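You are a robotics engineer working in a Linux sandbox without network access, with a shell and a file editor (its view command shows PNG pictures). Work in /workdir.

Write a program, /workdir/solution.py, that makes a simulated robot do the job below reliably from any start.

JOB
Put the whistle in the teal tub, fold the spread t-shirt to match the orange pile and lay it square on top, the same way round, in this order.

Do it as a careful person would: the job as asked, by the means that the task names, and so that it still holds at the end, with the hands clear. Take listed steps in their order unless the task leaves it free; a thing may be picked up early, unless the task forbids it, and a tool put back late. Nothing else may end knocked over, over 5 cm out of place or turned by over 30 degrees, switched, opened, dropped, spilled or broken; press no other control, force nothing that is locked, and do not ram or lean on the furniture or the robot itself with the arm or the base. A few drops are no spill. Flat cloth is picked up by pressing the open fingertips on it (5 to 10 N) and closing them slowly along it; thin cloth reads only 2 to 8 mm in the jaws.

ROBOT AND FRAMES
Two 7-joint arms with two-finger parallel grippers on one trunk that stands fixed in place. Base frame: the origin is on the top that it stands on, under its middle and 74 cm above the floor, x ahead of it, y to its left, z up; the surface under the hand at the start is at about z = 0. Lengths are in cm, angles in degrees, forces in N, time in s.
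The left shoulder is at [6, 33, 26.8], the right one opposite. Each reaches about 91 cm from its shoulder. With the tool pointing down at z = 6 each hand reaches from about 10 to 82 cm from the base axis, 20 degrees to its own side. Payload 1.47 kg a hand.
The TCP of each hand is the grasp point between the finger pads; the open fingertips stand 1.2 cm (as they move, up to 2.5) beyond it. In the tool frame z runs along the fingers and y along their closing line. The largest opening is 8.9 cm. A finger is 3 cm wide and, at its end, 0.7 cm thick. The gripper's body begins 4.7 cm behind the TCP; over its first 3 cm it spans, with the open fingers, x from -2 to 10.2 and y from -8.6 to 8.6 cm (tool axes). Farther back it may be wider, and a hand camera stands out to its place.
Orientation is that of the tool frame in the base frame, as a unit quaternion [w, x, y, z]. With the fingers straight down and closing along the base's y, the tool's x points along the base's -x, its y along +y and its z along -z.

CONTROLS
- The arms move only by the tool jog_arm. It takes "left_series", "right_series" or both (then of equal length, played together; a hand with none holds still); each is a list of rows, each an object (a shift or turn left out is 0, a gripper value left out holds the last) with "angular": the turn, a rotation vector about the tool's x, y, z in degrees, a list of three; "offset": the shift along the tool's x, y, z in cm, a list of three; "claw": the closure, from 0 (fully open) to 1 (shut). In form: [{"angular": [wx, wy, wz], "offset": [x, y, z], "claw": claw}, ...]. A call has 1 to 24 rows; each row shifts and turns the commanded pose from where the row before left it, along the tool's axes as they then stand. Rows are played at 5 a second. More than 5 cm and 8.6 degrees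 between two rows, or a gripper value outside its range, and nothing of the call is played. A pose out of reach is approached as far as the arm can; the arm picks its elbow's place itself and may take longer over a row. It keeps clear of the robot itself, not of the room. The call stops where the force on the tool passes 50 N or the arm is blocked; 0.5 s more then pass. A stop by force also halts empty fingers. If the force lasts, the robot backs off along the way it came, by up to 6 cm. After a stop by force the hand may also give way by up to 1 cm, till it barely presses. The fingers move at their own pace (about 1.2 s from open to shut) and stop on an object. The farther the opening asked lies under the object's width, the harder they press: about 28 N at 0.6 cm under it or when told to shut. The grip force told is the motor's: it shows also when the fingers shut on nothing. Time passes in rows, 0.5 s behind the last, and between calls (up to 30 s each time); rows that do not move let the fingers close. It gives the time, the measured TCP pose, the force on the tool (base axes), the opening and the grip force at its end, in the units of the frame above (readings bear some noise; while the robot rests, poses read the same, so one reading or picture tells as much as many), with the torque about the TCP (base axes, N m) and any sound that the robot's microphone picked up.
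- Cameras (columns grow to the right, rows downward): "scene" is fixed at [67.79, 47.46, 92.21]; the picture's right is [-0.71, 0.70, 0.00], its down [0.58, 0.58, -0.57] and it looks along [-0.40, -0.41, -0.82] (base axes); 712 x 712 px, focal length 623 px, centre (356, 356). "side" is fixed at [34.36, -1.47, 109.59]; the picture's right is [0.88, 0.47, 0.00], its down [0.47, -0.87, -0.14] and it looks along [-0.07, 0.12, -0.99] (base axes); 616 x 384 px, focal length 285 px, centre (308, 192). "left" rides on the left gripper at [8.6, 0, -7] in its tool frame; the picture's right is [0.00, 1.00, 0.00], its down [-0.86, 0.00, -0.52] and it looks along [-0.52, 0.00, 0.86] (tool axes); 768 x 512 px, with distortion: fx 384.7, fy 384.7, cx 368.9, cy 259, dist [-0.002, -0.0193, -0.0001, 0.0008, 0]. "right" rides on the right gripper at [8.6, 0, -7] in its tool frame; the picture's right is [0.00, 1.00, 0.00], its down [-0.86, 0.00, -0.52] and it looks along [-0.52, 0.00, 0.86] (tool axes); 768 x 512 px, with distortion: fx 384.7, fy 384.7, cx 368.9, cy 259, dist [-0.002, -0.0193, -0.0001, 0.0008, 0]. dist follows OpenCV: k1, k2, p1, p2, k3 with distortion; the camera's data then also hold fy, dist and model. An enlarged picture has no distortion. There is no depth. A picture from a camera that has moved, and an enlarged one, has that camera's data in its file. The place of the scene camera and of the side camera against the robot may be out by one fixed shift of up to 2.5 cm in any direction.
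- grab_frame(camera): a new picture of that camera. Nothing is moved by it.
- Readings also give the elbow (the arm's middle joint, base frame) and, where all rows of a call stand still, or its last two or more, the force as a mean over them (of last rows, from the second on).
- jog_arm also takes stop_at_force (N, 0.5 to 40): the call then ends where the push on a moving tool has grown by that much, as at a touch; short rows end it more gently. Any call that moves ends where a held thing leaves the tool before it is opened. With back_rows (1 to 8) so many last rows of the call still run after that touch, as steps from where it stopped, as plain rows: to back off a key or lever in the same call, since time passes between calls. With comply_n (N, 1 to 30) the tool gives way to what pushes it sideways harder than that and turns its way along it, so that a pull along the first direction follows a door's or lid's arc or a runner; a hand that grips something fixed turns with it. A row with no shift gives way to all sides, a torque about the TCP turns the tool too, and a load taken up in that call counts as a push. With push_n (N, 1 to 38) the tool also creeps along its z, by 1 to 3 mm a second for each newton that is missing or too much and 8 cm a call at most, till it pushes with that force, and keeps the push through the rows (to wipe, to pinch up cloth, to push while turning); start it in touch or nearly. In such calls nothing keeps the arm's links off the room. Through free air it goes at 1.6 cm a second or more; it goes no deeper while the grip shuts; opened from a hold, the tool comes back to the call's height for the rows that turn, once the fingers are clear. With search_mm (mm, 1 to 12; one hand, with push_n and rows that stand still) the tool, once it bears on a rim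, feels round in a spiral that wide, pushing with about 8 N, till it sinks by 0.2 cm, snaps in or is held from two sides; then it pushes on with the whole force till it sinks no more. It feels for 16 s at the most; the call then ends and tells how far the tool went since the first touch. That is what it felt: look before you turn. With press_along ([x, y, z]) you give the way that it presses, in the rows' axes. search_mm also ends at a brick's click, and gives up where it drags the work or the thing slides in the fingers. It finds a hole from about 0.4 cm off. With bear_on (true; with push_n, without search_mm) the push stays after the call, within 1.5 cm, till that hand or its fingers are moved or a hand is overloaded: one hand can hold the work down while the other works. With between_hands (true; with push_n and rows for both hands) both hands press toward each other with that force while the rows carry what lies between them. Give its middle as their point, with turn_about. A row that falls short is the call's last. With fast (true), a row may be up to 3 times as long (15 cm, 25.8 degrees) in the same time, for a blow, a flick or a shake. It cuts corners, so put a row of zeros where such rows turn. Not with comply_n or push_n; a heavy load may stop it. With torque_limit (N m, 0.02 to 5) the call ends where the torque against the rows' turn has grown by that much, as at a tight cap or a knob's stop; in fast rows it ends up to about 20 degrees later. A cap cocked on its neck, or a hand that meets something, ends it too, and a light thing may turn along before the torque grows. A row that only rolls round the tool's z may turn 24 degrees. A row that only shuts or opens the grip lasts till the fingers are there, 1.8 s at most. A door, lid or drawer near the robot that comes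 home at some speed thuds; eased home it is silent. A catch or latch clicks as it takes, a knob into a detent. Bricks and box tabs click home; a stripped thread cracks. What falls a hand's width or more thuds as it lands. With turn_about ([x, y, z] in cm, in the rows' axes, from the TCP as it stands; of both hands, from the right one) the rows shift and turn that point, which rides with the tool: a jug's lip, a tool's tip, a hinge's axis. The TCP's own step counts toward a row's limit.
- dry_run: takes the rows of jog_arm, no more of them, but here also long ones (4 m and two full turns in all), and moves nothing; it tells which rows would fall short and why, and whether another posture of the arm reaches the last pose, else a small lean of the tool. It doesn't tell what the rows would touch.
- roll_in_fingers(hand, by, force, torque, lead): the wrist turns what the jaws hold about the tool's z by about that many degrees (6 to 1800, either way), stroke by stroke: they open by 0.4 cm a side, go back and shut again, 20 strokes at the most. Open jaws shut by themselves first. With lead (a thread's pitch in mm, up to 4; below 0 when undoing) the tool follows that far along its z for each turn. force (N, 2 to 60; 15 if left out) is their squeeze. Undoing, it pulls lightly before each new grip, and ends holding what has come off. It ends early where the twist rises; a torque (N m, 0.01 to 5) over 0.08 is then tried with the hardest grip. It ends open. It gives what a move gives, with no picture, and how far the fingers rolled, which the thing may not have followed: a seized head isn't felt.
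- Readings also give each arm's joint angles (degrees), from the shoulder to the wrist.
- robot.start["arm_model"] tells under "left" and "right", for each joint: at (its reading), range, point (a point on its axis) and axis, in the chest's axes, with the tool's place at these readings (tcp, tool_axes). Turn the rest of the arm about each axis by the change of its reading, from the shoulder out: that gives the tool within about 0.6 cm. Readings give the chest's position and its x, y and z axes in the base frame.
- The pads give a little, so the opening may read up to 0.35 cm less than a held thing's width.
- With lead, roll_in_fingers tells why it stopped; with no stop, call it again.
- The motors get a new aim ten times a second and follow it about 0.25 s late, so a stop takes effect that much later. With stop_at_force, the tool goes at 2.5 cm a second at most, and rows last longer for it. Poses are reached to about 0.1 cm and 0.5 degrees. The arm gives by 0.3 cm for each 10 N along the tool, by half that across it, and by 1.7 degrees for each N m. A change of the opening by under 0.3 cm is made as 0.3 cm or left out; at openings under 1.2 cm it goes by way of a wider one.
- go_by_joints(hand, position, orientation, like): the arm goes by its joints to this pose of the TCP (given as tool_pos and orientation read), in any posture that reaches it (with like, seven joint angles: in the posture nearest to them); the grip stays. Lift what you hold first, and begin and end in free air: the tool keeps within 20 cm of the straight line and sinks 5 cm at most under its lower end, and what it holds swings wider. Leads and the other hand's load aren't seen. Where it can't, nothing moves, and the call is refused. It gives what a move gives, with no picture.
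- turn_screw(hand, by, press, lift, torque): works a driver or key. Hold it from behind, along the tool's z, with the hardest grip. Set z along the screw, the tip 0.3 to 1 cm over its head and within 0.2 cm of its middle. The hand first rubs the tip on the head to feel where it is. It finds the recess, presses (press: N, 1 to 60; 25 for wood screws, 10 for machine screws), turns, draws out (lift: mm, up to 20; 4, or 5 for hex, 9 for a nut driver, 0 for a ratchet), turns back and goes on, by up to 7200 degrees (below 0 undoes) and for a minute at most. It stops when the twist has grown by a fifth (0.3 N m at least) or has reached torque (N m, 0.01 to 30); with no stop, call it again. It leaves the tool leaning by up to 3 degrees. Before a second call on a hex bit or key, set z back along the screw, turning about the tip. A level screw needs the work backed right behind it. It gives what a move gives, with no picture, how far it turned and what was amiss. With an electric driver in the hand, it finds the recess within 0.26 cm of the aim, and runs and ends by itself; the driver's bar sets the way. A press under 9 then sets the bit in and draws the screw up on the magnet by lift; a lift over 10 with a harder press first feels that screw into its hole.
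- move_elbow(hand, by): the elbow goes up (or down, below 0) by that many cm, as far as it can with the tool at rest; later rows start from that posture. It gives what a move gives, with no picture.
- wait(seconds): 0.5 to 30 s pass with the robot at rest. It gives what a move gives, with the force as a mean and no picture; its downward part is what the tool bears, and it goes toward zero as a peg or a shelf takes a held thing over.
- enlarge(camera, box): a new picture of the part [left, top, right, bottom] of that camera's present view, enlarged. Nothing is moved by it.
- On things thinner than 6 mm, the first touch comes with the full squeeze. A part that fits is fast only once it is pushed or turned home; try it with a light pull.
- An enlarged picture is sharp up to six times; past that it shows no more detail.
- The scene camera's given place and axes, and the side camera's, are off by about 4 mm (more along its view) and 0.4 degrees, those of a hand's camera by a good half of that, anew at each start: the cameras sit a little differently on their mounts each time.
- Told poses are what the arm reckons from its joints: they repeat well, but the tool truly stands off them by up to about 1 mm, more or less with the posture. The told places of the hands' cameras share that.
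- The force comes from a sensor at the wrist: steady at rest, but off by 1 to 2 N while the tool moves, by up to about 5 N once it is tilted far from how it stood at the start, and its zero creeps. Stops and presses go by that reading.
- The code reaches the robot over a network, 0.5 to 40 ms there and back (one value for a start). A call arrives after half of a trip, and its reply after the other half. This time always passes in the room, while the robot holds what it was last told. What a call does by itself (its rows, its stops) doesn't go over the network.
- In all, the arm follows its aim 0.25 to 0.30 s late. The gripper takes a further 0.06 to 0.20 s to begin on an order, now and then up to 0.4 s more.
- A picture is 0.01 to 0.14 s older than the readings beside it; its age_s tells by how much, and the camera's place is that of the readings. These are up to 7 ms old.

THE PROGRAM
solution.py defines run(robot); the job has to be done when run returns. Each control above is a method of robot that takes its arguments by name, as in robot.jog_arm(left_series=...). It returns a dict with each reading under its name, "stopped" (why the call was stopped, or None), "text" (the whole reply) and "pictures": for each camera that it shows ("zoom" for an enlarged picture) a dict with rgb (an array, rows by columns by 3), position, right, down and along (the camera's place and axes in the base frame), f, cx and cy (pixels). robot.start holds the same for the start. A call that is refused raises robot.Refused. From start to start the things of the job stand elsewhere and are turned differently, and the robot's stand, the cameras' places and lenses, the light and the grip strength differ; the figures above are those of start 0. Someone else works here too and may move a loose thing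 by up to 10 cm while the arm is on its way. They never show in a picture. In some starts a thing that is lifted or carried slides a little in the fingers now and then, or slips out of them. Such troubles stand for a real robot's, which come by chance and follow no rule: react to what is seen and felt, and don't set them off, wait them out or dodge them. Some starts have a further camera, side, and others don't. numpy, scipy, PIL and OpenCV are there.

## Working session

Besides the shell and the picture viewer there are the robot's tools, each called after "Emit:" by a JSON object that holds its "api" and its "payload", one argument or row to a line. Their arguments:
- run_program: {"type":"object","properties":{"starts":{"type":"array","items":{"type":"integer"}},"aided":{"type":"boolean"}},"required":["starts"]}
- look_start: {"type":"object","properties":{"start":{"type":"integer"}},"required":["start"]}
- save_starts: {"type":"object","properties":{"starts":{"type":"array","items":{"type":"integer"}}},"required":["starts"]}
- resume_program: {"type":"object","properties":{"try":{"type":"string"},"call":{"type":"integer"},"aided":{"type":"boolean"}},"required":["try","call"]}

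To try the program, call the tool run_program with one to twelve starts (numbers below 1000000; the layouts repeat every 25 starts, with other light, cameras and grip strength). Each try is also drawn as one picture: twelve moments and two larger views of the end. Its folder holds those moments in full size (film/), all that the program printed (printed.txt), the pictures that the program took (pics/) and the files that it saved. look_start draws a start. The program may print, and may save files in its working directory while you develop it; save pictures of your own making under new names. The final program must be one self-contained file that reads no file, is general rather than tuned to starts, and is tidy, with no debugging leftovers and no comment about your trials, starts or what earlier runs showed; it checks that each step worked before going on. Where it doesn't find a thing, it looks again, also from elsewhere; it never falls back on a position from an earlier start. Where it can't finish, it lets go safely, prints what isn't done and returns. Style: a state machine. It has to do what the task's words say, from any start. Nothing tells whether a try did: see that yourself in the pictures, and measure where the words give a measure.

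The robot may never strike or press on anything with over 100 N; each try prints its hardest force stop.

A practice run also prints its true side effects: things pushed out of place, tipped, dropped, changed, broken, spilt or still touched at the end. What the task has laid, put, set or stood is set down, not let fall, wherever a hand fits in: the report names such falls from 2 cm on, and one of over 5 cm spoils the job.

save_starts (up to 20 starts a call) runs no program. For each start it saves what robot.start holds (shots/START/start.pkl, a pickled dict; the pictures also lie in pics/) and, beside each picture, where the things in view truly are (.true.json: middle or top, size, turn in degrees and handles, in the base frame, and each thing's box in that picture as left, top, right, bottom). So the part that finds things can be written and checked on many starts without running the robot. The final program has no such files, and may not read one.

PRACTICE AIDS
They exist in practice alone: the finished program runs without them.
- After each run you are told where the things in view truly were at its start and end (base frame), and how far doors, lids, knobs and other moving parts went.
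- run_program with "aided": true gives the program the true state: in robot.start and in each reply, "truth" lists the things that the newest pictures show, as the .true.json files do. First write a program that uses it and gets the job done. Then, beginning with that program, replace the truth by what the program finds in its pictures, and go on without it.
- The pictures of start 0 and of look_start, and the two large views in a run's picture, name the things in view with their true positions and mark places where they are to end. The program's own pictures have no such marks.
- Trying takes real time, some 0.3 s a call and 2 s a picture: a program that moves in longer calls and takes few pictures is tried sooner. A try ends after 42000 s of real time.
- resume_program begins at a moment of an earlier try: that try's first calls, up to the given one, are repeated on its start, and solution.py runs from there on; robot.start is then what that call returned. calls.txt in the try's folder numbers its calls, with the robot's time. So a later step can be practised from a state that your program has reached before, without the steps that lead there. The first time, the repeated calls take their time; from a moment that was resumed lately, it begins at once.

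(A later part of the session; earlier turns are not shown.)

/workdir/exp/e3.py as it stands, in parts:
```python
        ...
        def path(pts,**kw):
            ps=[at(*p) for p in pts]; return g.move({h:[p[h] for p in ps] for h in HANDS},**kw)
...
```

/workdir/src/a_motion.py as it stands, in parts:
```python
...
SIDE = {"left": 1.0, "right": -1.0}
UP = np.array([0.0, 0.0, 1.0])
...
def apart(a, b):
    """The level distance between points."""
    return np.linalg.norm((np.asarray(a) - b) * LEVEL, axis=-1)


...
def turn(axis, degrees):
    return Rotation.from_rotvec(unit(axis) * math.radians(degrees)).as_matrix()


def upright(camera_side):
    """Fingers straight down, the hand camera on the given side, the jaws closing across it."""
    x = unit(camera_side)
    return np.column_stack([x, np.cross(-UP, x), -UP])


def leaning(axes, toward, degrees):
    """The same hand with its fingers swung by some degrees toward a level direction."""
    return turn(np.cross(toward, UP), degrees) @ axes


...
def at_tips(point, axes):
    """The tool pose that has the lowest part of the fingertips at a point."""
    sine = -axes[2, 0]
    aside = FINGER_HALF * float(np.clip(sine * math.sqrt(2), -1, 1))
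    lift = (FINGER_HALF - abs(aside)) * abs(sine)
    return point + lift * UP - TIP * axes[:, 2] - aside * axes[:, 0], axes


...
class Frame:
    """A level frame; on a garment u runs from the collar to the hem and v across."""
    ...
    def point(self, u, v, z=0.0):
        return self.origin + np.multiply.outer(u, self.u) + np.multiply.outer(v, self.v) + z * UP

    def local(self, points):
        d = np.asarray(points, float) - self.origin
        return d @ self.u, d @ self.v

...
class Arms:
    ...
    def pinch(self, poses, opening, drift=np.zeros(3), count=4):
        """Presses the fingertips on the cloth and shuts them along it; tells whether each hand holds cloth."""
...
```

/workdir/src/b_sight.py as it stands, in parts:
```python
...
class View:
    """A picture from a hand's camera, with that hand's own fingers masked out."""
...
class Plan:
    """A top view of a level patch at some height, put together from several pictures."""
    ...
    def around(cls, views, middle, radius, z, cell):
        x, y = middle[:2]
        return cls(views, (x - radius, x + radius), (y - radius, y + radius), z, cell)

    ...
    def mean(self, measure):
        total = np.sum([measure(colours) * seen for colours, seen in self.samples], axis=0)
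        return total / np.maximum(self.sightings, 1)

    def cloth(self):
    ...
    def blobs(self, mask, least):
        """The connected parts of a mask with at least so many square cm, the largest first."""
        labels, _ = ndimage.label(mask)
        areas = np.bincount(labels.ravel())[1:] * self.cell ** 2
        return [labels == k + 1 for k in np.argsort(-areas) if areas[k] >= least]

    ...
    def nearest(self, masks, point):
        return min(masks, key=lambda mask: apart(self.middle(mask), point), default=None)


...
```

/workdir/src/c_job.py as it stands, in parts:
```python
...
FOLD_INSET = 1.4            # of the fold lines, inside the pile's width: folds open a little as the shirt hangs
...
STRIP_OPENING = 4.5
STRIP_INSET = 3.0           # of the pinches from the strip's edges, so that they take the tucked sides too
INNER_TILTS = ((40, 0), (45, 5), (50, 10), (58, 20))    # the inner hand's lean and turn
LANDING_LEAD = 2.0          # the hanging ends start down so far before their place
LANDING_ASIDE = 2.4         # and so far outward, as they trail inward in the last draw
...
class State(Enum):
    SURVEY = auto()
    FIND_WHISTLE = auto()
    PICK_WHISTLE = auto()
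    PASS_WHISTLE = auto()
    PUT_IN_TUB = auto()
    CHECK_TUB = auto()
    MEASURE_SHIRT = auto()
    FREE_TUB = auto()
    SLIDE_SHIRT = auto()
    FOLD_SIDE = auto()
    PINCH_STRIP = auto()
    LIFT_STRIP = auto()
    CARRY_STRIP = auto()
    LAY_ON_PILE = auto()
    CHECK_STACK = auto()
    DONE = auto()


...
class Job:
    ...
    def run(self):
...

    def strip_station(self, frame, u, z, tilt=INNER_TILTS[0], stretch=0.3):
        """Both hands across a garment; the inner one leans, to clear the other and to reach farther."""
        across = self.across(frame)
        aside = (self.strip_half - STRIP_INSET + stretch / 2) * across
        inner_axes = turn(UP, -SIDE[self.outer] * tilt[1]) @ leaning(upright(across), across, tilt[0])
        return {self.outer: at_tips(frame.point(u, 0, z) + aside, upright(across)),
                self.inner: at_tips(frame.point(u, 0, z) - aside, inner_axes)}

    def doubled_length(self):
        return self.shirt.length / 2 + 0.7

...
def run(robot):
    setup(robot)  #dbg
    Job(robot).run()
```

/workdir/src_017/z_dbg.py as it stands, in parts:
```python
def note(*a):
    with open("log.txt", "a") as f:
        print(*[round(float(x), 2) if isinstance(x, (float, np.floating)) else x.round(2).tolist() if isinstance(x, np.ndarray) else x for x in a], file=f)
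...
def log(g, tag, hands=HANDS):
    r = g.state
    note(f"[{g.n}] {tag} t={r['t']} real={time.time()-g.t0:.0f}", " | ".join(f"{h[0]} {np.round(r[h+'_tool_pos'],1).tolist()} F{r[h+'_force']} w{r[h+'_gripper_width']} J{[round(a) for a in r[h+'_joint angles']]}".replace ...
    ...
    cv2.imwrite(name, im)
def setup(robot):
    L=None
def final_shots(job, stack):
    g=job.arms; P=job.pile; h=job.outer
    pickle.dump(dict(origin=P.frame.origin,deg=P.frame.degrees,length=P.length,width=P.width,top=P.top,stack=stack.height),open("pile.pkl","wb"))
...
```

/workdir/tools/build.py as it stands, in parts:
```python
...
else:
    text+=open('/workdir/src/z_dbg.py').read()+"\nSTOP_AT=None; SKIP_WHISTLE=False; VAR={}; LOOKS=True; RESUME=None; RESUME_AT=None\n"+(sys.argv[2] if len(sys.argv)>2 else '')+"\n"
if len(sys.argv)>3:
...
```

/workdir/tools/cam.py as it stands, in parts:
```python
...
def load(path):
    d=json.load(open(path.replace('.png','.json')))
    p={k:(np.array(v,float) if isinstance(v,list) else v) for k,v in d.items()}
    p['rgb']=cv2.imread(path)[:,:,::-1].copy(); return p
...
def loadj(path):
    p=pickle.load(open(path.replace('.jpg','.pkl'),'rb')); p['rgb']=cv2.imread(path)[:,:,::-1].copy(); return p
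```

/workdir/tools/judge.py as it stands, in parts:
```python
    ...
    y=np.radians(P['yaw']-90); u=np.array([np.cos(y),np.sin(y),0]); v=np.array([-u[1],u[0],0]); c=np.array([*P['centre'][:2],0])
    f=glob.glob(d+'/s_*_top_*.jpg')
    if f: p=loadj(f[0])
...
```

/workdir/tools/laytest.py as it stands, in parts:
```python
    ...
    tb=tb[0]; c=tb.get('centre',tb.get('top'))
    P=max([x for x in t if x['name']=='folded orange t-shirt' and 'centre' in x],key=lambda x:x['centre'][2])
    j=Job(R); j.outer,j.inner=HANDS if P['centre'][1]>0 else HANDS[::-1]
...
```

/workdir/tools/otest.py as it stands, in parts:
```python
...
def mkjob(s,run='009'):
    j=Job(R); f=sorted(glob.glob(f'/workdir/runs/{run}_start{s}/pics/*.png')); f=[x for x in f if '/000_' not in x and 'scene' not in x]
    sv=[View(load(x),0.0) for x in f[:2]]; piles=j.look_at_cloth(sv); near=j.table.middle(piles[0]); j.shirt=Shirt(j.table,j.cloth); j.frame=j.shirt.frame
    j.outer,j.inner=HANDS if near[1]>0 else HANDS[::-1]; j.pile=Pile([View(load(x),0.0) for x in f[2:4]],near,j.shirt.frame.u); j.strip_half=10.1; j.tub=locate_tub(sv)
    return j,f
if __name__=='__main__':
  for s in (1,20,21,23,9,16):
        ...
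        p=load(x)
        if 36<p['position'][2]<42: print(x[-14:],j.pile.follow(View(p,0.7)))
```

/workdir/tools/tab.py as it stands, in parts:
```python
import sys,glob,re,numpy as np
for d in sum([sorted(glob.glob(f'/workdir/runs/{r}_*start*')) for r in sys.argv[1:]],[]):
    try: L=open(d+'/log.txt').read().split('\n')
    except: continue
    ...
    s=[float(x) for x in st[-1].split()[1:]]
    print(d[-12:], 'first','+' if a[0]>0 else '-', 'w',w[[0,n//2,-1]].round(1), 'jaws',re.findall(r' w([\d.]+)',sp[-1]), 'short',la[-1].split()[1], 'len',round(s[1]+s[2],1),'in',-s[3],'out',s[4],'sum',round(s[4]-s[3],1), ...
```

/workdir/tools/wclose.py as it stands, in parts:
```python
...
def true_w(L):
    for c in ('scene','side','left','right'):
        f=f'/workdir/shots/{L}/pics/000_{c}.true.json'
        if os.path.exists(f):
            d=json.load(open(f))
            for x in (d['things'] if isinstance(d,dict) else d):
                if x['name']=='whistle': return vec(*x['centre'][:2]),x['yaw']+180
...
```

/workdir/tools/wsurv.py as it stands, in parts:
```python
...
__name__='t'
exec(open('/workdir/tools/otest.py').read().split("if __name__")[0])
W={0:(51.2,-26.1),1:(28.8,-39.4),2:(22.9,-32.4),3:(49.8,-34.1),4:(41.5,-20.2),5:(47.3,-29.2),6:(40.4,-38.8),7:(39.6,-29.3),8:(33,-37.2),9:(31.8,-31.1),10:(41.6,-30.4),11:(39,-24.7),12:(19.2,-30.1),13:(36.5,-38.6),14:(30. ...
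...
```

View /workdir/view/a.png

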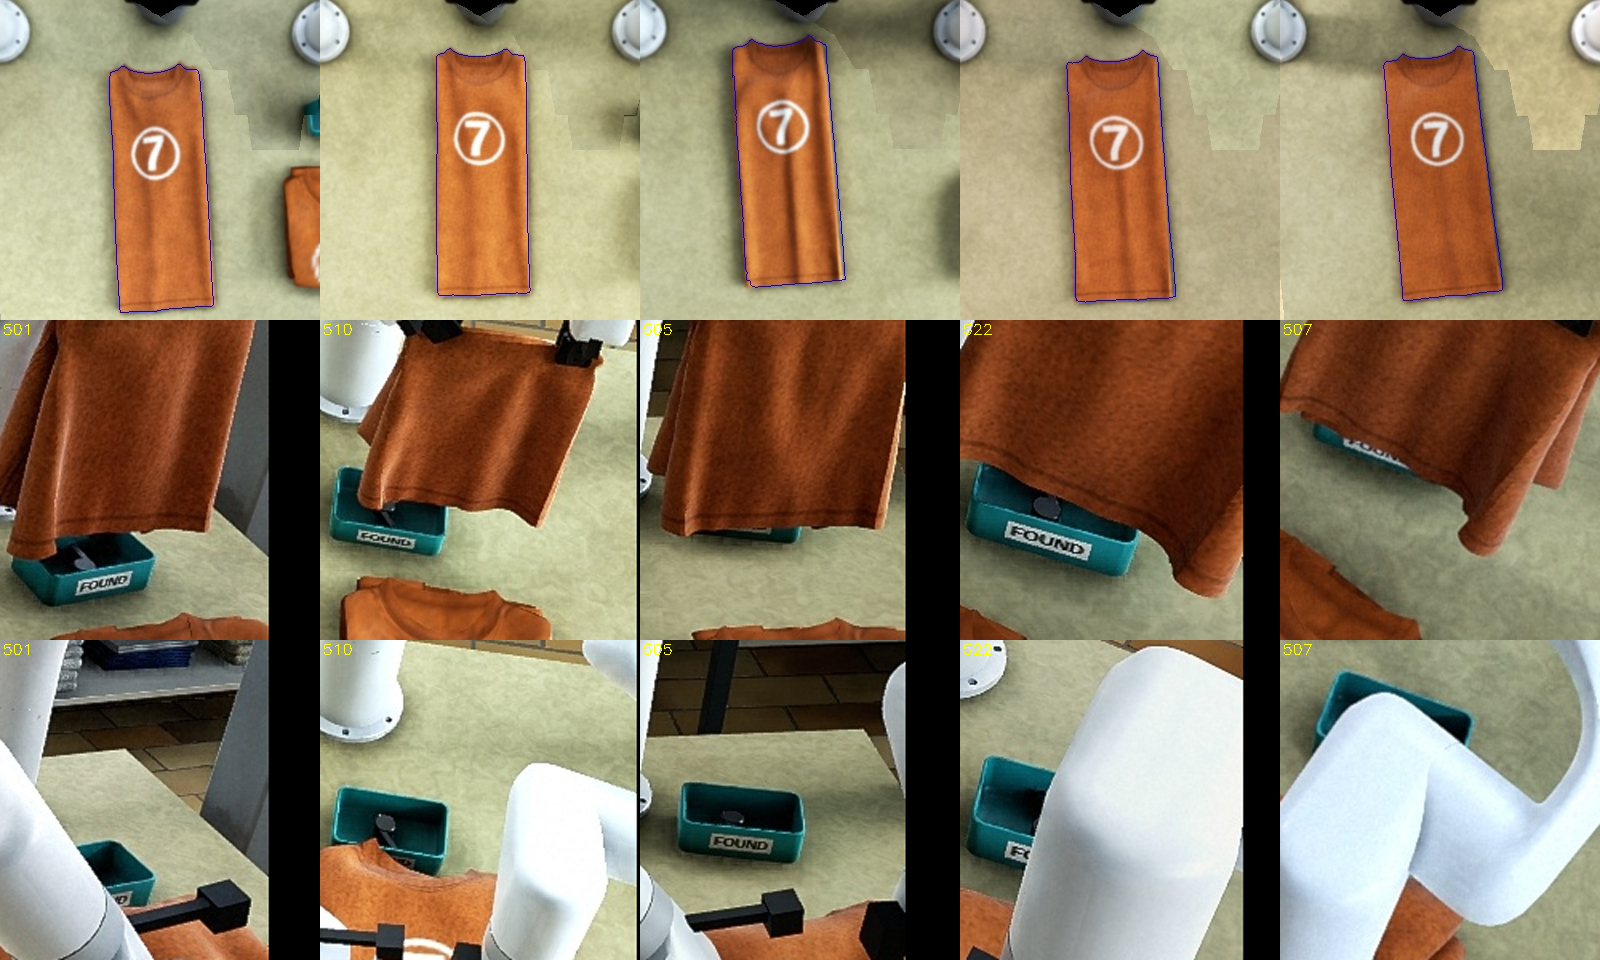

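```bash
cd /workdir && cp -r src src_019 && python3 - <<'E'
p='src/c_job.py'; s=open(p).read()
s=s.replace('''STRIP_INSET = 3.0           # of the pinches from the strip's edges, so that they take the tucked sides too
INNER_TILTS = ((40, 0), (45, 5), (50, 10), (58, 20))    # the inner hand's lean and turn
''','''INNER_INSET = 3.0
OUTER_INSET = 3.0
PINCH_TILT = (40, 0, 0)
INNER_TILTS = ((40, 0, 0), (45, 5, 0), (50, 10, 0), (58, 20, 0))
''')
a=s.index('    def strip_station'); b=s.index('    def doubled_length')
s=s[:a]+'''    def strip_station(self, frame, u, z, tilt=None, stretch=0.3):
        """Both hands across a garment; the inner one leans, to clear the other and to reach farther."""
        across = self.across(frame)
        tilt = (INNER_TILTS[0] if stretch and z > 5 else PINCH_TILT) if tilt is None else tilt
        half = self.strip_half + stretch / 2
        inner_axes = turn(UP, -SIDE[self.outer] * tilt[1]) @ leaning(upright(across), across, tilt[0])
        outer_axes = leaning(upright(across), -across, tilt[2])
        return {self.outer: at_tips(frame.point(u, 0, z) + (half - OUTER_INSET) * across, outer_axes),
                self.inner: at_tips(frame.point(u, 0, z) - (half - INNER_INSET) * across, inner_axes)}

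'''+s[b:]
open(p,'w').write(s)
p='src/z_dbg.py'; s=open(p).read()
s=s.replace('''def setup(robot):
    L=None
''','''def setup(robot):
    if KEYED:
        p=robot.start["pictures"]["left"]["position"]; k=min(KEYED,key=lambda k:math.dist(k,p)); note("variant",round(math.dist(k,p),2),KEYED[k]); globals().update(KEYED[k])
''')
open(p,'w').write(s)
E
cat tools/build.py; cat > tools/var.py <<'E'
"""var.py 'BASE config' '{start:{const:val}}' : debug build whose constants depend on the start (keyed by the left camera's first place)"""
import sys,glob,json,subprocess
def T(lean,outer,steps=((0,0),(45,5),(50,10),(58,20))): return dict(PINCH_TILT=(lean,0,outer),INNER_TILTS=tuple((max(l,lean),t,outer) for l,t in steps))
V=eval(sys.argv[2]); K={}
for s,v in V.items():
    f=(glob.glob(f'/workdir/runs/*_start{s}/pics/000_left.json')+glob.glob(f'/workdir/shots/{s}/pics/000_left.json'))[0]
    K[tuple(json.load(open(f))['position'])]=v
assert len(K)==len(V)
subprocess.run(['python3','/workdir/tools/build.py','dbg',sys.argv[1]+';KEYED='+repr(K)])
E
cat > tools/meas.py <<'E'
"""meas.py RUN... : widths of the laid shirt from the last top picture, in the true pile's frame"""
import sys,glob,json,re
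RUNS=sys.argv[1:]; sys.argv=sys.argv[:1]; __name__='t'
exec(open('/workdir/tools/otest.py').read().split("if __name__")[0])
from cam import loadj
def true_pile(L):
    t=[]
    for c in('scene','left','right'):
        a=json.load(open(f'/workdir/shots/{L}/pics/000_{c}.true.json')); t+=a['things'] if isinstance(a,dict) else a
    P=max([x for x in t if x['name']=='folded orange t-shirt' and 'centre' in x],key=lambda x:x['centre'][2])
    return Frame(P['centre'],P['yaw']-90)
for r in RUNS:
  rows=[]
  for d in sorted(glob.glob(f'/workdir/runs/{r}_*start*')):
    s=int(d.split('start')[1].split('_')[0]); F=true_pile(s%25)
    f=glob.glob(d+'/s_*_top_*.jpg')
    p=loadj(f[0]) if f else load([x for x in sorted(glob.glob(d+'/pics/*.png')) if 'scene' not in x and 'side' not in x][-1])
    if apart(np.array(p['position']),F.origin)>6: print(s,'no top view'); continue
    plan=Plan.around([View(p,0.0 if f else 2.2)],F.origin,20,5.0,0.1); m=plan.nearest(plan.blobs(plan.cloth(),250),F.origin)
    u,v=F.local(plan.points[m]); sg=1 if F.v[1]*F.origin[1]>0 else -1; v=v*sg
    w=lambda a,b:np.ptp(v[(u>a)&(u<b)])
    row=[np.ptp(v),w(-1,1),w(9,10.5),np.ptp(u),-v.min()-10.75,v.max()-10.75,-u.min()-12.2,u.max()-12.2]; rows.append(row)
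    L=open(d+'/log.txt').read() if os.path.exists(d+'/log.txt') else ''
    fo=[l for l in L.split('\n') if l.startswith('folded')]; sw=''
    if fo and fo[-1].count('[')>3:
        a,b=eval(fo[-1][fo[-1].index('[['):]); n=min(len(a),len(b)); sw=(np.abs(a[:n])+np.abs(b[:n]))[[0,n//2,-1]].round(1)
    print(s,'max %.1f mid %.1f fold %.1f len %.1f | in %.1f out %.1f near %.1f far %.1f |'%tuple(row),sw,*re.findall(r' w([\d.]+)',''.join(re.findall('strip pinch.*',L)[-1:])),*re.findall(r'laying ([\d.]+)',L)[-1:],*re.findall(r"'TAG': '(\w+)'",L),'!!'*('!! miss' in L.split('PINCH_STRIP')[-1]))
  print(r,'mean',np.mean(rows,0).round(2),'max',np.max(rows,0).round(1))
E
sed -i 's/VAR={}/VAR={};KEYED={}/' tools/build.py; python3 tools/meas.py 014 015 017 | cut -c1-100
```

```text
"""build.py final | build.py dbg 'python config text'"""
import sys,re
parts=[open(f'/workdir/src/{n}.py').read() for n in ('a_motion','b_sight','c_job')]
text=''.join(parts)
if sys.argv[1]=='final':
    text=''.join(l for l in text.splitlines(True) if not l.rstrip().endswith('#dbg'))
else:
    text+=open('/workdir/src/z_dbg.py').read()+"\nSTOP_AT=None; SKIP_WHISTLE=False; VAR={}; LOOKS=True; RESUME=None; RESUME_AT=None\n"+(sys.argv[2] if len(sys.argv)>2 else '')+"\n"
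if len(sys.argv)>3:
    import base64
    text+="RESUME=%r\n"%base64.b64encode(open(sys.argv[3],'rb').read()).decode()
compile(text,'solution.py','exec')
open('/workdir/solution.py','w').write(text)
print(len(text.splitlines()),'lines')
401 max 22.5 mid 21.3 fold 19.2 len 25.0 | in 1.9 out -0.9 near 0.3 far 0.3 | [18.3 19.2 19.5] 0.75 
406 max 23.7 mid 21.9 fold 19.1 len 25.6 | in 2.6 out -0.5 near 0.9 far 0.3 | [19.4 19.3 19.4] 0.72 
409 max 21.8 mid 20.0 fold 18.6 len 25.5 | in 0.4 out -0.2 near 0.7 far 0.4 | [19.1 18.8 18.7] 0.77 
412 max 21.8 mid 20.1 fold 18.6 len 24.9 | in -0.7 out 1.0 near 0.9 far -0.3 | [18.3 18.5 18.7] 0.85
413 max 22.4 mid 20.8 fold 18.8 len 26.0 | in 1.1 out -0.2 near 1.6 far -0.0 | [17.9 18.9 18.7] 0.76
414 max 23.1 mid 21.6 fold 19.2 len 25.8 | in 1.8 out -0.2 near 0.6 far 0.8 | [19.1 19.1 19.3] 0.71 
416 max 21.9 mid 20.8 fold 19.4 len 26.4 | in 2.1 out -1.7 near 0.4 far 1.5 | [18.8 18.7 20.1] 0.63 
418 max 22.7 mid 21.1 fold 19.1 len 25.3 | in 1.4 out -0.2 near 0.9 far -0.0 | [18.4 19.  19.1] 0.72
419 max 23.1 mid 21.5 fold 19.0 len 25.4 | in 1.8 out -0.3 near 1.0 far -0.0 | [17.7 18.6 18.7] 0.7 
421 max 24.0 mid 22.1 fold 19.0 len 25.1 | in 1.0 out 1.5 near 1.0 far -0.3 | [18.4 18.8 18.8] 0.72 
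423 max 22.9 mid 20.7 fold 18.8 len 25.9 | in 1.6 out -0.2 near 1.2 far 0.3 | [18.  18.5 18.9] 0.75 
424 max 22.7 mid 21.8 fold 19.1 len 25.3 | in 0.8 out 0.3 near 1.2 far -0.3 | [18.6 18.9 19.5] 0.73 
014 mean [22.71 21.15 19.   25.51  1.33 -0.12  0.9   0.21] max [24.  22.1 19.4 26.4  2.6  1.5  1.6  
500 max 22.7 mid 20.7 fold 18.7 len 25.6 | in 1.6 out -0.5 near 1.4 far -0.2 | [17.9 18.4 19. ] 0.75
501 max 24.6 mid 22.1 fold 19.2 len 25.4 | in 2.5 out 0.5 near 0.9 far 0.1 | [18.3 18.9 19. ] 0.72 0
503 max 22.0 mid 20.8 fold 18.7 len 25.3 | in 1.2 out -0.7 near 0.9 far -0.0 | [18.4 18.6 18.8] 0.72
505 max 23.5 mid 21.6 fold 19.4 len 25.6 | in 1.4 out 0.5 near 0.8 far 0.3 | [19.  19.4 19.7] 0.72 0
507 max 23.3 mid 22.5 fold 19.8 len 26.4 | in 1.7 out 0.1 near 0.5 far 1.5 | [18.4 19.4 20.3] 0.68 0
508 max 22.7 mid 21.4 fold 19.6 len 25.5 | in 1.9 out -0.7 near 0.9 far 0.2 | [19.2 19.4 19.6] 0.79 
510 max 23.8 mid 21.3 fold 18.4 len 25.5 | in 1.5 out 0.8 near 0.9 far 0.2 | [17.9 18.3 18.5] 0.64 0
513 max 22.4 mid 21.4 fold 18.3 len 25.1 | in 2.4 out -1.5 near -0.1 far 0.8 | [19.5 17.3 18.9] 0.68
515 max 23.0 mid 21.2 fold 19.1 len 25.3 | in 1.8 out -0.4 near 0.9 far -0.0 | [18.8 19.1 19.1] 0.76
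516 max 22.8 mid 21.1 fold 18.5 len 25.7 | in 0.2 out 1.1 near 1.9 far -0.6 | [18.1 18.6 19.5] 0.67 
520 max 23.2 mid 21.9 fold 19.3 len 26.5 | in 1.9 out -0.2 near 1.4 far 0.7 | [17.6 19.2 19.7] 0.73 
522 max 22.8 mid 21.4 fold 19.3 len 26.6 | in 1.9 out -0.6 near 0.9 far 1.3 | [18.3 19.2 20.2] 0.77 
015 mean [23.05 21.46 19.03 25.69  1.67 -0.12  0.95  0.34] max [24.6 22.5 19.8 26.6  2.5  1.1  1.9  
602 max 23.6 mid 21.3 fold 19.3 len 25.2 | in 1.7 out 0.4 near 0.9 far -0.1 |  
604 max 22.7 mid 22.1 fold 19.5 len 25.0 | in -0.5 out 1.8 near 0.8 far -0.2 |  
606 no top view
609 max 24.5 mid 22.4 fold 19.9 len 26.9 | in 2.8 out 0.2 near 1.0 far 1.5 |  
611 max 23.2 mid 21.4 fold 19.5 len 25.6 | in 1.0 out 0.7 near 0.4 far 0.8 |  
612 max 24.0 mid 21.6 fold 19.6 len 25.3 | in 1.9 out 0.6 near 1.4 far -0.5 |  
614 max 23.4 mid 21.0 fold 18.9 len 25.3 | in 1.3 out 0.6 near 1.3 far -0.4 |  
617 max 21.9 mid 19.9 fold 18.7 len 25.4 | in -0.3 out 0.7 near 1.2 far -0.2 |  
618 max 23.4 mid 21.2 fold 19.2 len 25.4 | in 0.3 out 1.6 near 0.7 far 0.3 |  
619 max 23.0 mid 21.4 fold 19.4 len 25.5 | in 1.1 out 0.4 near 0.6 far 0.5 |  
621 max 22.7 mid 21.1 fold 19.2 len 25.5 | in 0.6 out 0.6 near 0.7 far 0.4 |  
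624 max 24.7 mid 22.2 fold 18.9 len 25.4 | in 1.6 out 1.6 near 1.3 far -0.3 |  
017 mean [23.4  21.42 19.28 25.48  1.06  0.85  0.93  0.15] max [24.7 22.4 19.9 26.9  2.8  1.8  1.4  
```

```bash
cd /workdir && sed -i 's/VAR={}; LOOKS/VAR={}; KEYED={}; LOOKS/' tools/build.py && cat > /tmp/v.txt <<'E'
{**{s:dict(TAG='V1',FOLD_INSET=0.7,INNER_INSET=5.0,OUTER_INSET=4.5,**T(40,10)) for s in (602,612,618)},
 **{s:dict(TAG='V2',FOLD_INSET=0.7,INNER_INSET=6.0,OUTER_INSET=5.5,**T(45,15)) for s in (624,614,501)},
 **{s:dict(TAG='V3',FOLD_INSET=0.7,INNER_INSET=5.0,OUTER_INSET=4.5,**T(50,0)) for s in (611,510)},
 **{s:dict(TAG='V4',FOLD_INSET=0.7,PINCH_TILT=(40,0,0),INNER_TILTS=((58,0,20),(58,10,20),(58,20,20))) for s in (619,505)},
 **{s:dict(TAG='V5',FOLD_INSET=0.7,INNER_INSET=4.0,OUTER_INSET=4.0,**T(40,5)) for s in (604,520)}}
E
python3 tools/var.py 'SKIP_WHISTLE=True' "$(cat /tmp/v.txt)"
```

```text
1363 lines
```

Emit:
{"api": "run_program", "payload": {
  "starts": [602,612,618,624,614,501,611,510,619,505,604,520]
}}

```text
start 602: the program crashed; ended at 16 s after 12 calls; force stops 0; side effects: none; picture: runs/020_start602/film.png
truly, at the start (base frame, cm): whistle middle [22.9, -32.4, 0.9], turned -12.0 degrees; teal tub top [21.4, 35.6, 0.4], turned 76.0 degrees; orange t-shirt middle [34.1, 0.9, 0.2], its own corners (two of the hem, then the upper outer ends) [[61.3, -15.5, 0.2], [58.7, 20.9, 0.3], [19.5, 27.4, 0.3], [23.3, -27.3, 0.3]], the middle of its top edge [11.7, -0.6, 0.2], 100% lying open; folded orange t-shirt middle [45.5, 45.3, 3.1], turned 91.0 degrees; folded orange t-shirt middle [44.7, 44.8, 1.0], turned 89.0 degrees; teal tub middle [21.4, 35.6, 2.0], turned 76.0 degrees
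truly, at the end (base frame, cm): whistle middle [22.9, -32.4, 0.9], turned -12.0 degrees; teal tub top [21.4, 35.6, 0.4], turned 76.0 degrees; orange t-shirt middle [34.1, 0.9, 0.2], its own corners (two of the hem, then the upper outer ends) [[61.3, -15.5, 0.2], [58.7, 20.9, 0.3], [19.5, 27.4, 0.3], [23.3, -27.3, 0.3]], the middle of its top edge [11.7, -0.6, 0.2], 100% lying open
Traceback (most recent call last):
  File "solution.py", line 1295, in run
    Job(robot).run()
    ~~~~~~~~~~~~~~^^
  File "solution.py", line 756, in run
    state = getattr(self, state.name.lower())()
  File "solution.py", line 1087, in free_tub
    poses = self.poses_in_tub()
  File "solution.py", line 964, in poses_in_tub
    parts = np.vstack([self.grip.points, FINGER_CORNERS]) @ axes.T
                       ^^^^^^^^^^^^^^^^
AttributeError: 'NoneType' object has no attribute 'points'

start 612: the program ran to its end; ended at 111 s after 79 calls; force stops 0; side effects: none; picture: runs/020_start612/film.png
truly, at the start (base frame, cm): whistle middle [19.2, -30.1, 0.9], turned -56.0 degrees; teal tub top [19.5, 38.6, 0.4], turned 107.0 degrees; orange t-shirt middle [36.8, 1.6, 0.2], its own corners (two of the hem, then the upper outer ends) [[63.7, -15.3, 0.2], [61.8, 21.2, 0.3], [22.8, 28.4, 0.3], [25.5, -26.4, 0.3]], the middle of its top edge [14.4, 0.5, 0.2], 100% lying open; folded orange t-shirt middle [45.5, 45.3, 3.1], turned 91.0 degrees; folded orange t-shirt middle [44.7, 44.8, 1.0], turned 89.0 degrees; teal tub middle [19.5, 38.6, 2.0], turned 107.0 degrees
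truly, at the end (base frame, cm): whistle middle [19.2, -30.1, 0.9], turned -56.0 degrees; teal tub top [19.5, 38.6, 0.4], turned 107.0 degrees; orange t-shirt middle [45.6, 46.1, 5.4], its own corners (two of the hem, then the upper outer ends) [[33.7, 39.4, 4.7], [34.3, 53.3, 5.2], [41.0, 41.1, 5.9], [41.6, 46.2, 4.6]], the middle of its top edge [34.1, 46.2, 4.3], 29% lying open; folded orange t-shirt middle [45.5, 45.3, 3.1], turned 91.0 degrees; folded orange t-shirt middle [44.7, 44.8, 1.0], turned 89.0 degrees; teal tub middle [19.5, 38.6, 2.0], turned 107.0 degrees
Not done: the whistle is not in the tub.

start 618: the program ran to its end; ended at 110 s after 78 calls; force stops 0; side effects: none; picture: runs/020_start618/film.png
truly, at the start (base frame, cm): whistle middle [32.4, -18.5, 0.9], turned -122.0 degrees; teal tub top [15.7, 46.0, 0.4], turned 105.0 degrees; orange t-shirt middle [35.1, 9.0, 0.2], its own corners (two of the hem, then the upper outer ends) [[62.8, -6.5, 0.2], [59.1, 29.8, 0.3], [19.7, 35.0, 0.3], [25.3, -19.6, 0.3]], the middle of its top edge [12.8, 6.7, 0.2], 100% lying open; folded orange t-shirt middle [45.5, 55.3, 3.1], turned 91.0 degrees; folded orange t-shirt middle [44.7, 54.8, 1.0], turned 89.0 degrees; teal tub middle [15.7, 46.0, 2.0], turned 105.0 degrees
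truly, at the end (base frame, cm): whistle middle [32.4, -18.5, 0.9], turned -122.0 degrees; teal tub top [15.7, 46.0, 0.4], turned 105.0 degrees; orange t-shirt middle [45.6, 56.1, 5.4], its own corners (two of the hem, then the upper outer ends) [[33.7, 49.7, 4.9], [34.4, 61.7, 5.0], [40.4, 52.6, 5.9], [39.7, 53.8, 5.4]], the middle of its top edge [33.7, 56.7, 4.2], 27% lying open; folded orange t-shirt middle [45.6, 55.3, 3.1], turned 91.0 degrees; folded orange t-shirt middle [44.7, 54.8, 1.0], turned 89.0 degrees; teal tub middle [15.7, 46.0, 2.0], turned 105.0 degrees
Not done: the whistle is not in the tub.

start 624: the program ran to its end; ended at 120 s after 79 calls; force stops 0; side effects: none; picture: runs/020_start624/film.png
truly, at the start (base frame, cm): whistle middle [11.9, -18.5, 0.9], turned -73.0 degrees; teal tub top [13.7, 54.1, 0.4], turned 60.0 degrees; orange t-shirt middle [33.6, 9.0, 0.2], its own corners (two of the hem, then the upper outer ends) [[58.7, -10.3, 0.2], [60.3, 26.1, 0.3], [22.1, 37.0, 0.3], [19.7, -17.8, 0.3]], the middle of its top edge [11.2, 10.0, 0.2], 100% lying open; folded orange t-shirt middle [45.5, 55.3, 3.1], turned 91.0 degrees; folded orange t-shirt middle [44.7, 54.8, 1.0], turned 89.0 degrees; teal tub middle [13.7, 54.1, 2.0], turned 60.0 degrees
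truly, at the end (base frame, cm): whistle middle [11.9, -18.5, 0.9], turned -73.0 degrees; teal tub top [13.7, 54.1, 0.4], turned 60.0 degrees; orange t-shirt middle [45.2, 55.3, 5.3], its own corners (two of the hem, then the upper outer ends) [[33.8, 44.9, 4.6], [33.9, 61.5, 4.9], [40.1, 52.4, 5.8], [39.8, 52.8, 4.6]], the middle of its top edge [33.2, 57.5, 4.0], 30% lying open; folded orange t-shirt middle [45.6, 55.3, 3.1], turned 91.0 degrees; folded orange t-shirt middle [44.7, 54.8, 1.0], turned 89.0 degrees; teal tub middle [13.7, 54.1, 2.0], turned 60.0 degrees
Not done: the whistle is not in the tub.

start 614: the program ran to its end; ended at 115 s after 80 calls; force stops 0; side effects: none; picture: runs/020_start614/film.png
truly, at the start (base frame, cm): whistle middle [30.9, -31.8, 0.9], turned -123.0 degrees; teal tub top [15.4, 46.4, 0.4], turned 102.0 degrees; orange t-shirt middle [32.8, -0.4, 0.2], its own corners (two of the hem, then the upper outer ends) [[59.8, -17.0, 0.2], [57.6, 19.4, 0.3], [18.5, 26.3, 0.3], [21.8, -28.5, 0.3]], the middle of its top edge [10.4, -1.7, 0.2], 100% lying open; folded orange t-shirt middle [45.5, 45.3, 3.1], turned 91.0 degrees; folded orange t-shirt middle [44.7, 44.8, 1.0], turned 89.0 degrees; teal tub middle [15.4, 46.4, 2.0], turned 102.0 degrees
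truly, at the end (base frame, cm): whistle middle [30.9, -31.8, 0.9], turned -123.0 degrees; teal tub top [15.4, 46.4, 0.4], turned 102.0 degrees; orange t-shirt middle [45.3, 45.8, 5.5], its own corners (two of the hem, then the upper outer ends) [[33.2, 41.5, 4.8], [34.3, 50.4, 4.7], [39.9, 47.8, 5.8], [41.7, 50.0, 5.9]], the middle of its top edge [33.1, 45.3, 4.2], 27% lying open; folded orange t-shirt middle [45.5, 45.3, 3.1], turned 91.0 degrees; folded orange t-shirt middle [44.7, 44.8, 1.0], turned 89.0 degrees; teal tub middle [15.4, 46.4, 2.0], turned 102.0 degrees
Not done: the whistle is not in the tub.

start 501: the program ran to its end; ended at 114 s after 80 calls; force stops 0; side effects: none; picture: runs/020_start501/film.png
truly, at the start (base frame, cm): whistle middle [28.8, -39.4, 0.9], turned -95.0 degrees; teal tub top [23.4, 35.2, 0.4], turned 95.0 degrees; orange t-shirt middle [36.6, -8.7, 0.2], its own corners (two of the hem, then the upper outer ends) [[63.7, -25.2, 0.2], [61.3, 11.2, 0.3], [22.1, 17.9, 0.3], [25.8, -36.9, 0.3]], the middle of its top edge [14.2, -10.1, 0.2], 100% lying open; folded orange t-shirt middle [45.5, 35.3, 3.1], turned 91.0 degrees; folded orange t-shirt middle [44.7, 34.8, 1.0], turned 89.0 degrees
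truly, at the end (base frame, cm): whistle middle [28.8, -39.4, 0.9], turned -95.0 degrees; teal tub top [23.4, 35.2, 0.4], turned 95.0 degrees; orange t-shirt middle [45.4, 36.5, 5.4], its own corners (two of the hem, then the upper outer ends) [[34.0, 32.5, 4.7], [34.5, 40.5, 4.9], [39.2, 34.3, 5.7], [40.4, 39.8, 5.5]], the middle of its top edge [33.7, 37.0, 4.4], 28% lying open; folded orange t-shirt middle [45.6, 35.3, 3.1], turned 91.0 degrees; folded orange t-shirt middle [44.7, 34.8, 1.0], turned 89.0 degrees; teal tub middle [23.4, 35.2, 2.0], turned 95.0 degrees
Not done: the whistle is not in the tub.

start 611: the program ran to its end; ended at 122 s after 82 calls; force stops 0; side effects: none; picture: runs/020_start611/film.png
truly, at the start (base frame, cm): whistle middle [39.0, -24.7, 0.9], turned -64.0 degrees; teal tub top [20.2, 38.9, 0.4], turned 103.0 degrees; orange t-shirt middle [31.1, 0.3, 0.2], its own corners (two of the hem, then the upper outer ends) [[58.6, -15.6, 0.2], [55.3, 20.8, 0.3], [16.0, 26.5, 0.3], [20.9, -28.1, 0.3]], the middle of its top edge [8.8, -1.7, 0.2], 100% lying open; folded orange t-shirt middle [45.5, 45.3, 3.1], turned 91.0 degrees; folded orange t-shirt middle [44.7, 44.8, 1.0], turned 89.0 degrees; teal tub middle [20.2, 38.9, 2.0], turned 103.0 degrees
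truly, at the end (base frame, cm): whistle middle [39.0, -24.7, 0.9], turned -64.0 degrees; teal tub top [20.2, 38.9, 0.4], turned 103.0 degrees; orange t-shirt middle [45.8, 46.4, 5.3], its own corners (two of the hem, then the upper outer ends) [[34.8, 41.0, 4.7], [34.5, 54.0, 4.9], [40.5, 42.8, 5.8], [40.3, 45.8, 4.7]], the middle of its top edge [33.3, 46.6, 4.2], 29% lying open; folded orange t-shirt middle [45.6, 45.3, 3.1], turned 91.0 degrees; folded orange t-shirt middle [44.7, 44.8, 1.0], turned 89.0 degrees; teal tub middle [20.2, 38.9, 2.0], turned 103.0 degrees
Not done: the whistle is not in the tub.

start 510: the program ran to its end; ended at 117 s after 78 calls; force stops 0; side effects: none; picture: runs/020_start510/film.png
truly, at the start (base frame, cm): whistle middle [41.6, -30.4, 0.9], turned 39.0 degrees; teal tub top [25.0, 38.5, 0.4], turned 89.0 degrees; orange t-shirt middle [33.1, -4.4, 0.2], its own corners (two of the hem, then the upper outer ends) [[59.2, -22.5, 0.2], [59.0, 14.0, 0.3], [20.3, 23.0, 0.3], [20.6, -31.9, 0.3]], the middle of its top edge [10.7, -4.5, 0.2], 100% lying open; folded orange t-shirt middle [45.5, 45.3, 3.1], turned 91.0 degrees; folded orange t-shirt middle [44.7, 44.8, 1.0], turned 89.0 degrees; teal tub middle [25.0, 38.5, 2.0], turned 89.0 degrees
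truly, at the end (base frame, cm): whistle middle [41.6, -30.4, 0.9], turned 39.0 degrees; teal tub top [25.0, 38.5, 0.4], turned 89.0 degrees; orange t-shirt middle [45.7, 46.1, 5.5], its own corners (two of the hem, then the upper outer ends) [[34.0, 39.2, 4.5], [34.5, 54.0, 5.0], [41.5, 44.2, 5.5], [41.8, 50.8, 6.1]], the middle of its top edge [33.8, 45.9, 4.7], 28% lying open; folded orange t-shirt middle [45.5, 45.3, 3.1], turned 91.0 degrees; folded orange t-shirt middle [44.7, 44.8, 1.0], turned 89.0 degrees; teal tub middle [25.0, 38.5, 2.0], turned 89.0 degrees
Not done: the whistle is not in the tub.

start 619: the program ran to its end; ended at 114 s after 78 calls; force stops 0; side effects: none; picture: runs/020_start619/film.png
truly, at the start (base frame, cm): whistle middle [48.3, -39.6, 0.9], turned 171.0 degrees; teal tub top [21.4, 48.5, 0.4], turned 70.0 degrees; orange t-shirt middle [33.4, -0.8, 0.2], its own corners (two of the hem, then the upper outer ends) [[58.9, -19.7, 0.2], [59.8, 16.8, 0.3], [21.4, 27.0, 0.3], [20.0, -27.9, 0.3]], the middle of its top edge [11.0, -0.2, 0.2], 100% lying open; folded orange t-shirt middle [45.5, 45.3, 3.1], turned 91.0 degrees; folded orange t-shirt middle [44.7, 44.8, 1.0], turned 89.0 degrees; teal tub middle [21.4, 48.5, 2.0], turned 70.0 degrees
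truly, at the end (base frame, cm): whistle middle [48.3, -39.6, 0.9], turned 171.0 degrees; teal tub top [21.4, 48.5, 0.4], turned 70.0 degrees; orange t-shirt middle [45.9, 45.0, 5.7], its own corners (two of the hem, then the upper outer ends) [[35.2, 37.7, 4.6], [36.0, 46.7, 4.8], [42.4, 44.5, 5.6], [39.4, 48.0, 6.8]], the middle of its top edge [33.7, 45.4, 4.2], 27% lying open; folded orange t-shirt middle [45.5, 45.3, 3.1], turned 91.0 degrees; folded orange t-shirt middle [44.7, 44.8, 1.0], turned 89.0 degrees; teal tub middle [21.4, 48.5, 2.0], turned 70.0 degrees
Not done: the whistle is not in the tub.

start 505: the program ran to its end; ended at 115 s after 79 calls; force stops 0; side effects: none; picture: runs/020_start505/film.png
truly, at the start (base frame, cm): whistle middle [47.3, -29.2, 0.9], turned -80.0 degrees; teal tub top [14.4, 46.4, 0.4], turned 76.0 degrees; orange t-shirt middle [30.9, 1.9, 0.2], its own corners (two of the hem, then the upper outer ends) [[58.3, -14.1, 0.2], [55.3, 22.2, 0.3], [16.0, 28.2, 0.3], [20.5, -26.5, 0.3]], the middle of its top edge [8.6, 0.1, 0.2], 100% lying open; folded orange t-shirt middle [45.5, 45.3, 3.1], turned 91.0 degrees; folded orange t-shirt middle [44.7, 44.8, 1.0], turned 89.0 degrees
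truly, at the end (base frame, cm): whistle middle [47.3, -29.2, 0.9], turned -80.0 degrees; teal tub top [14.4, 46.4, 0.4], turned 76.0 degrees; orange t-shirt middle [45.7, 45.0, 5.6], its own corners (two of the hem, then the upper outer ends) [[33.2, 39.1, 4.6], [34.9, 49.4, 5.0], [41.2, 41.7, 6.0], [40.1, 47.1, 7.0]], the middle of its top edge [34.1, 46.7, 4.3], 27% lying open; folded orange t-shirt middle [45.5, 45.3, 3.1], turned 91.0 degrees; folded orange t-shirt middle [44.7, 44.8, 1.0], turned 89.0 degrees; teal tub middle [14.4, 46.4, 2.0], turned 76.0 degrees
Not done: the whistle is not in the tub.

start 604: the program crashed; ended at 15 s after 12 calls; force stops 0; side effects: none; picture: runs/020_start604/film.png
truly, at the start (base frame, cm): whistle middle [41.5, -20.2, 0.9], turned 170.0 degrees; teal tub top [19.6, 35.3, 0.4], turned 93.0 degrees; orange t-shirt middle [34.1, 0.9, 0.2], its own corners (two of the hem, then the upper outer ends) [[61.3, -15.5, 0.2], [58.7, 20.9, 0.3], [19.5, 27.4, 0.3], [23.3, -27.3, 0.3]], the middle of its top edge [11.7, -0.6, 0.2], 100% lying open; folded orange t-shirt middle [45.5, 45.3, 3.1], turned 91.0 degrees; folded orange t-shirt middle [44.7, 44.8, 1.0], turned 89.0 degrees; teal tub middle [19.6, 35.3, 2.0], turned 93.0 degrees
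truly, at the end (base frame, cm): whistle middle [41.5, -20.2, 0.9], turned 170.0 degrees; teal tub top [19.6, 35.3, 0.4], turned 93.0 degrees; orange t-shirt middle [34.1, 0.9, 0.2], its own corners (two of the hem, then the upper outer ends) [[61.3, -15.5, 0.2], [58.7, 20.9, 0.3], [19.5, 27.4, 0.3], [23.3, -27.3, 0.3]], the middle of its top edge [11.7, -0.6, 0.2], 100% lying open
Traceback (most recent call last):
  File "solution.py", line 1295, in run
    Job(robot).run()
    ~~~~~~~~~~~~~~^^
  File "solution.py", line 756, in run
    state = getattr(self, state.name.lower())()
  File "solution.py", line 1087, in free_tub
    poses = self.poses_in_tub()
  File "solution.py", line 964, in poses_in_tub
    parts = np.vstack([self.grip.points, FINGER_CORNERS]) @ axes.T
                       ^^^^^^^^^^^^^^^^
AttributeError: 'NoneType' object has no attribute 'points'

start 520: the program ran to its end; ended at 116 s after 79 calls; force stops 0; side effects: none; picture: runs/020_start520/film.png
truly, at the start (base frame, cm): whistle middle [37.7, -31.5, 0.9], turned -43.0 degrees; teal tub top [21.6, 39.2, 0.4], turned 112.0 degrees; orange t-shirt middle [36.4, 2.0, 0.2], its own corners (two of the hem, then the upper outer ends) [[63.3, -14.7, 0.2], [61.3, 21.7, 0.3], [22.2, 28.7, 0.3], [25.3, -26.1, 0.3]], the middle of its top edge [14.0, 0.8, 0.2], 100% lying open; folded orange t-shirt middle [45.5, 45.3, 3.1], turned 91.0 degrees; folded orange t-shirt middle [44.7, 44.8, 1.0], turned 89.0 degrees; teal tub middle [21.6, 39.2, 2.0], turned 112.0 degrees
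truly, at the end (base frame, cm): whistle middle [37.7, -31.5, 0.9], turned -43.0 degrees; teal tub top [21.6, 39.2, 0.4], turned 112.0 degrees; orange t-shirt middle [45.6, 45.9, 5.2], its own corners (two of the hem, then the upper outer ends) [[34.7, 36.1, 4.7], [34.6, 50.6, 4.9], [38.9, 42.2, 5.1], [39.6, 48.2, 4.8]], the middle of its top edge [33.5, 46.8, 4.2], 30% lying open; folded orange t-shirt middle [45.5, 45.3, 3.1], turned 91.0 degrees; folded orange t-shirt middle [44.7, 44.8, 1.0], turned 89.0 degrees; teal tub middle [21.6, 39.2, 2.0], turned 112.0 degrees
Not done: the whistle is not in the tub.
```

```bash
cd /workdir; python3 tools/meas.py 020; python3 tools/judge.py 020 612 618 624 614 501 520 611 510 619 505
```

```text
501 max 23.0 mid 21.6 fold 20.3 len 25.4 | in -0.8 out 2.3 near 1.2 far -0.1 | [19.8 20.1 20.6] 0.68 0.76 6.0 V2 
505 max 22.1 mid 20.9 fold 19.8 len 25.3 | in 1.0 out -0.4 near 0.8 far 0.1 | [20.6 20.3 21. ] 0.75 0.72 6.0 V4 
510 max 23.2 mid 21.2 fold 20.2 len 25.1 | in -0.2 out 1.9 near 0.7 far -0.0 | [19.9 20.1 20.9] 0.6 0.64 6.0 V3 
520 max 24.3 mid 22.7 fold 19.7 len 25.6 | in 1.1 out 1.6 near 1.1 far 0.2 | [19.6 19.7 20.2] 0.73 0.64 6.0 V5 
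602 no top view
604 no top view
611 max 22.2 mid 21.3 fold 19.9 len 25.6 | in -1.0 out 1.7 near 1.0 far 0.2 | [20.2 20.2 20.3] 0.71 0.76 6.0 V3 
612 max 22.9 mid 21.6 fold 20.1 len 25.4 | in 0.5 out 0.8 near 1.4 far -0.4 | [19.7 19.5 20.3] 0.68 0.59 6.0 V1 
614 max 21.0 mid 20.4 fold 20.4 len 25.0 | in -0.7 out 0.2 near 1.2 far -0.6 | [20.2 20.4 20.9] 0.67 0.67 6.0 V2 
618 max 22.0 mid 21.0 fold 20.1 len 25.7 | in -0.8 out 1.3 near 1.2 far 0.1 | [19.4 20.3 20.9] 0.76 0.68 10.25 V1 
619 max 22.2 mid 21.0 fold 20.2 len 25.3 | in 1.0 out -0.4 near 0.2 far 0.7 | [20.1 20.9 21.7] 0.69 0.69 6.0 V4 
624 max 24.5 mid 22.9 fold 21.4 len 25.3 | in 1.6 out 1.3 near 1.4 far -0.5 | [20.8 20.7 20.7] 0.68 0.56 10.75 V2 
020 mean [22.73 21.47 20.21 25.36  0.17  1.06  1.   -0.04] max [24.5 22.9 21.4 25.7  1.6  2.3  1.4  0.7]
```

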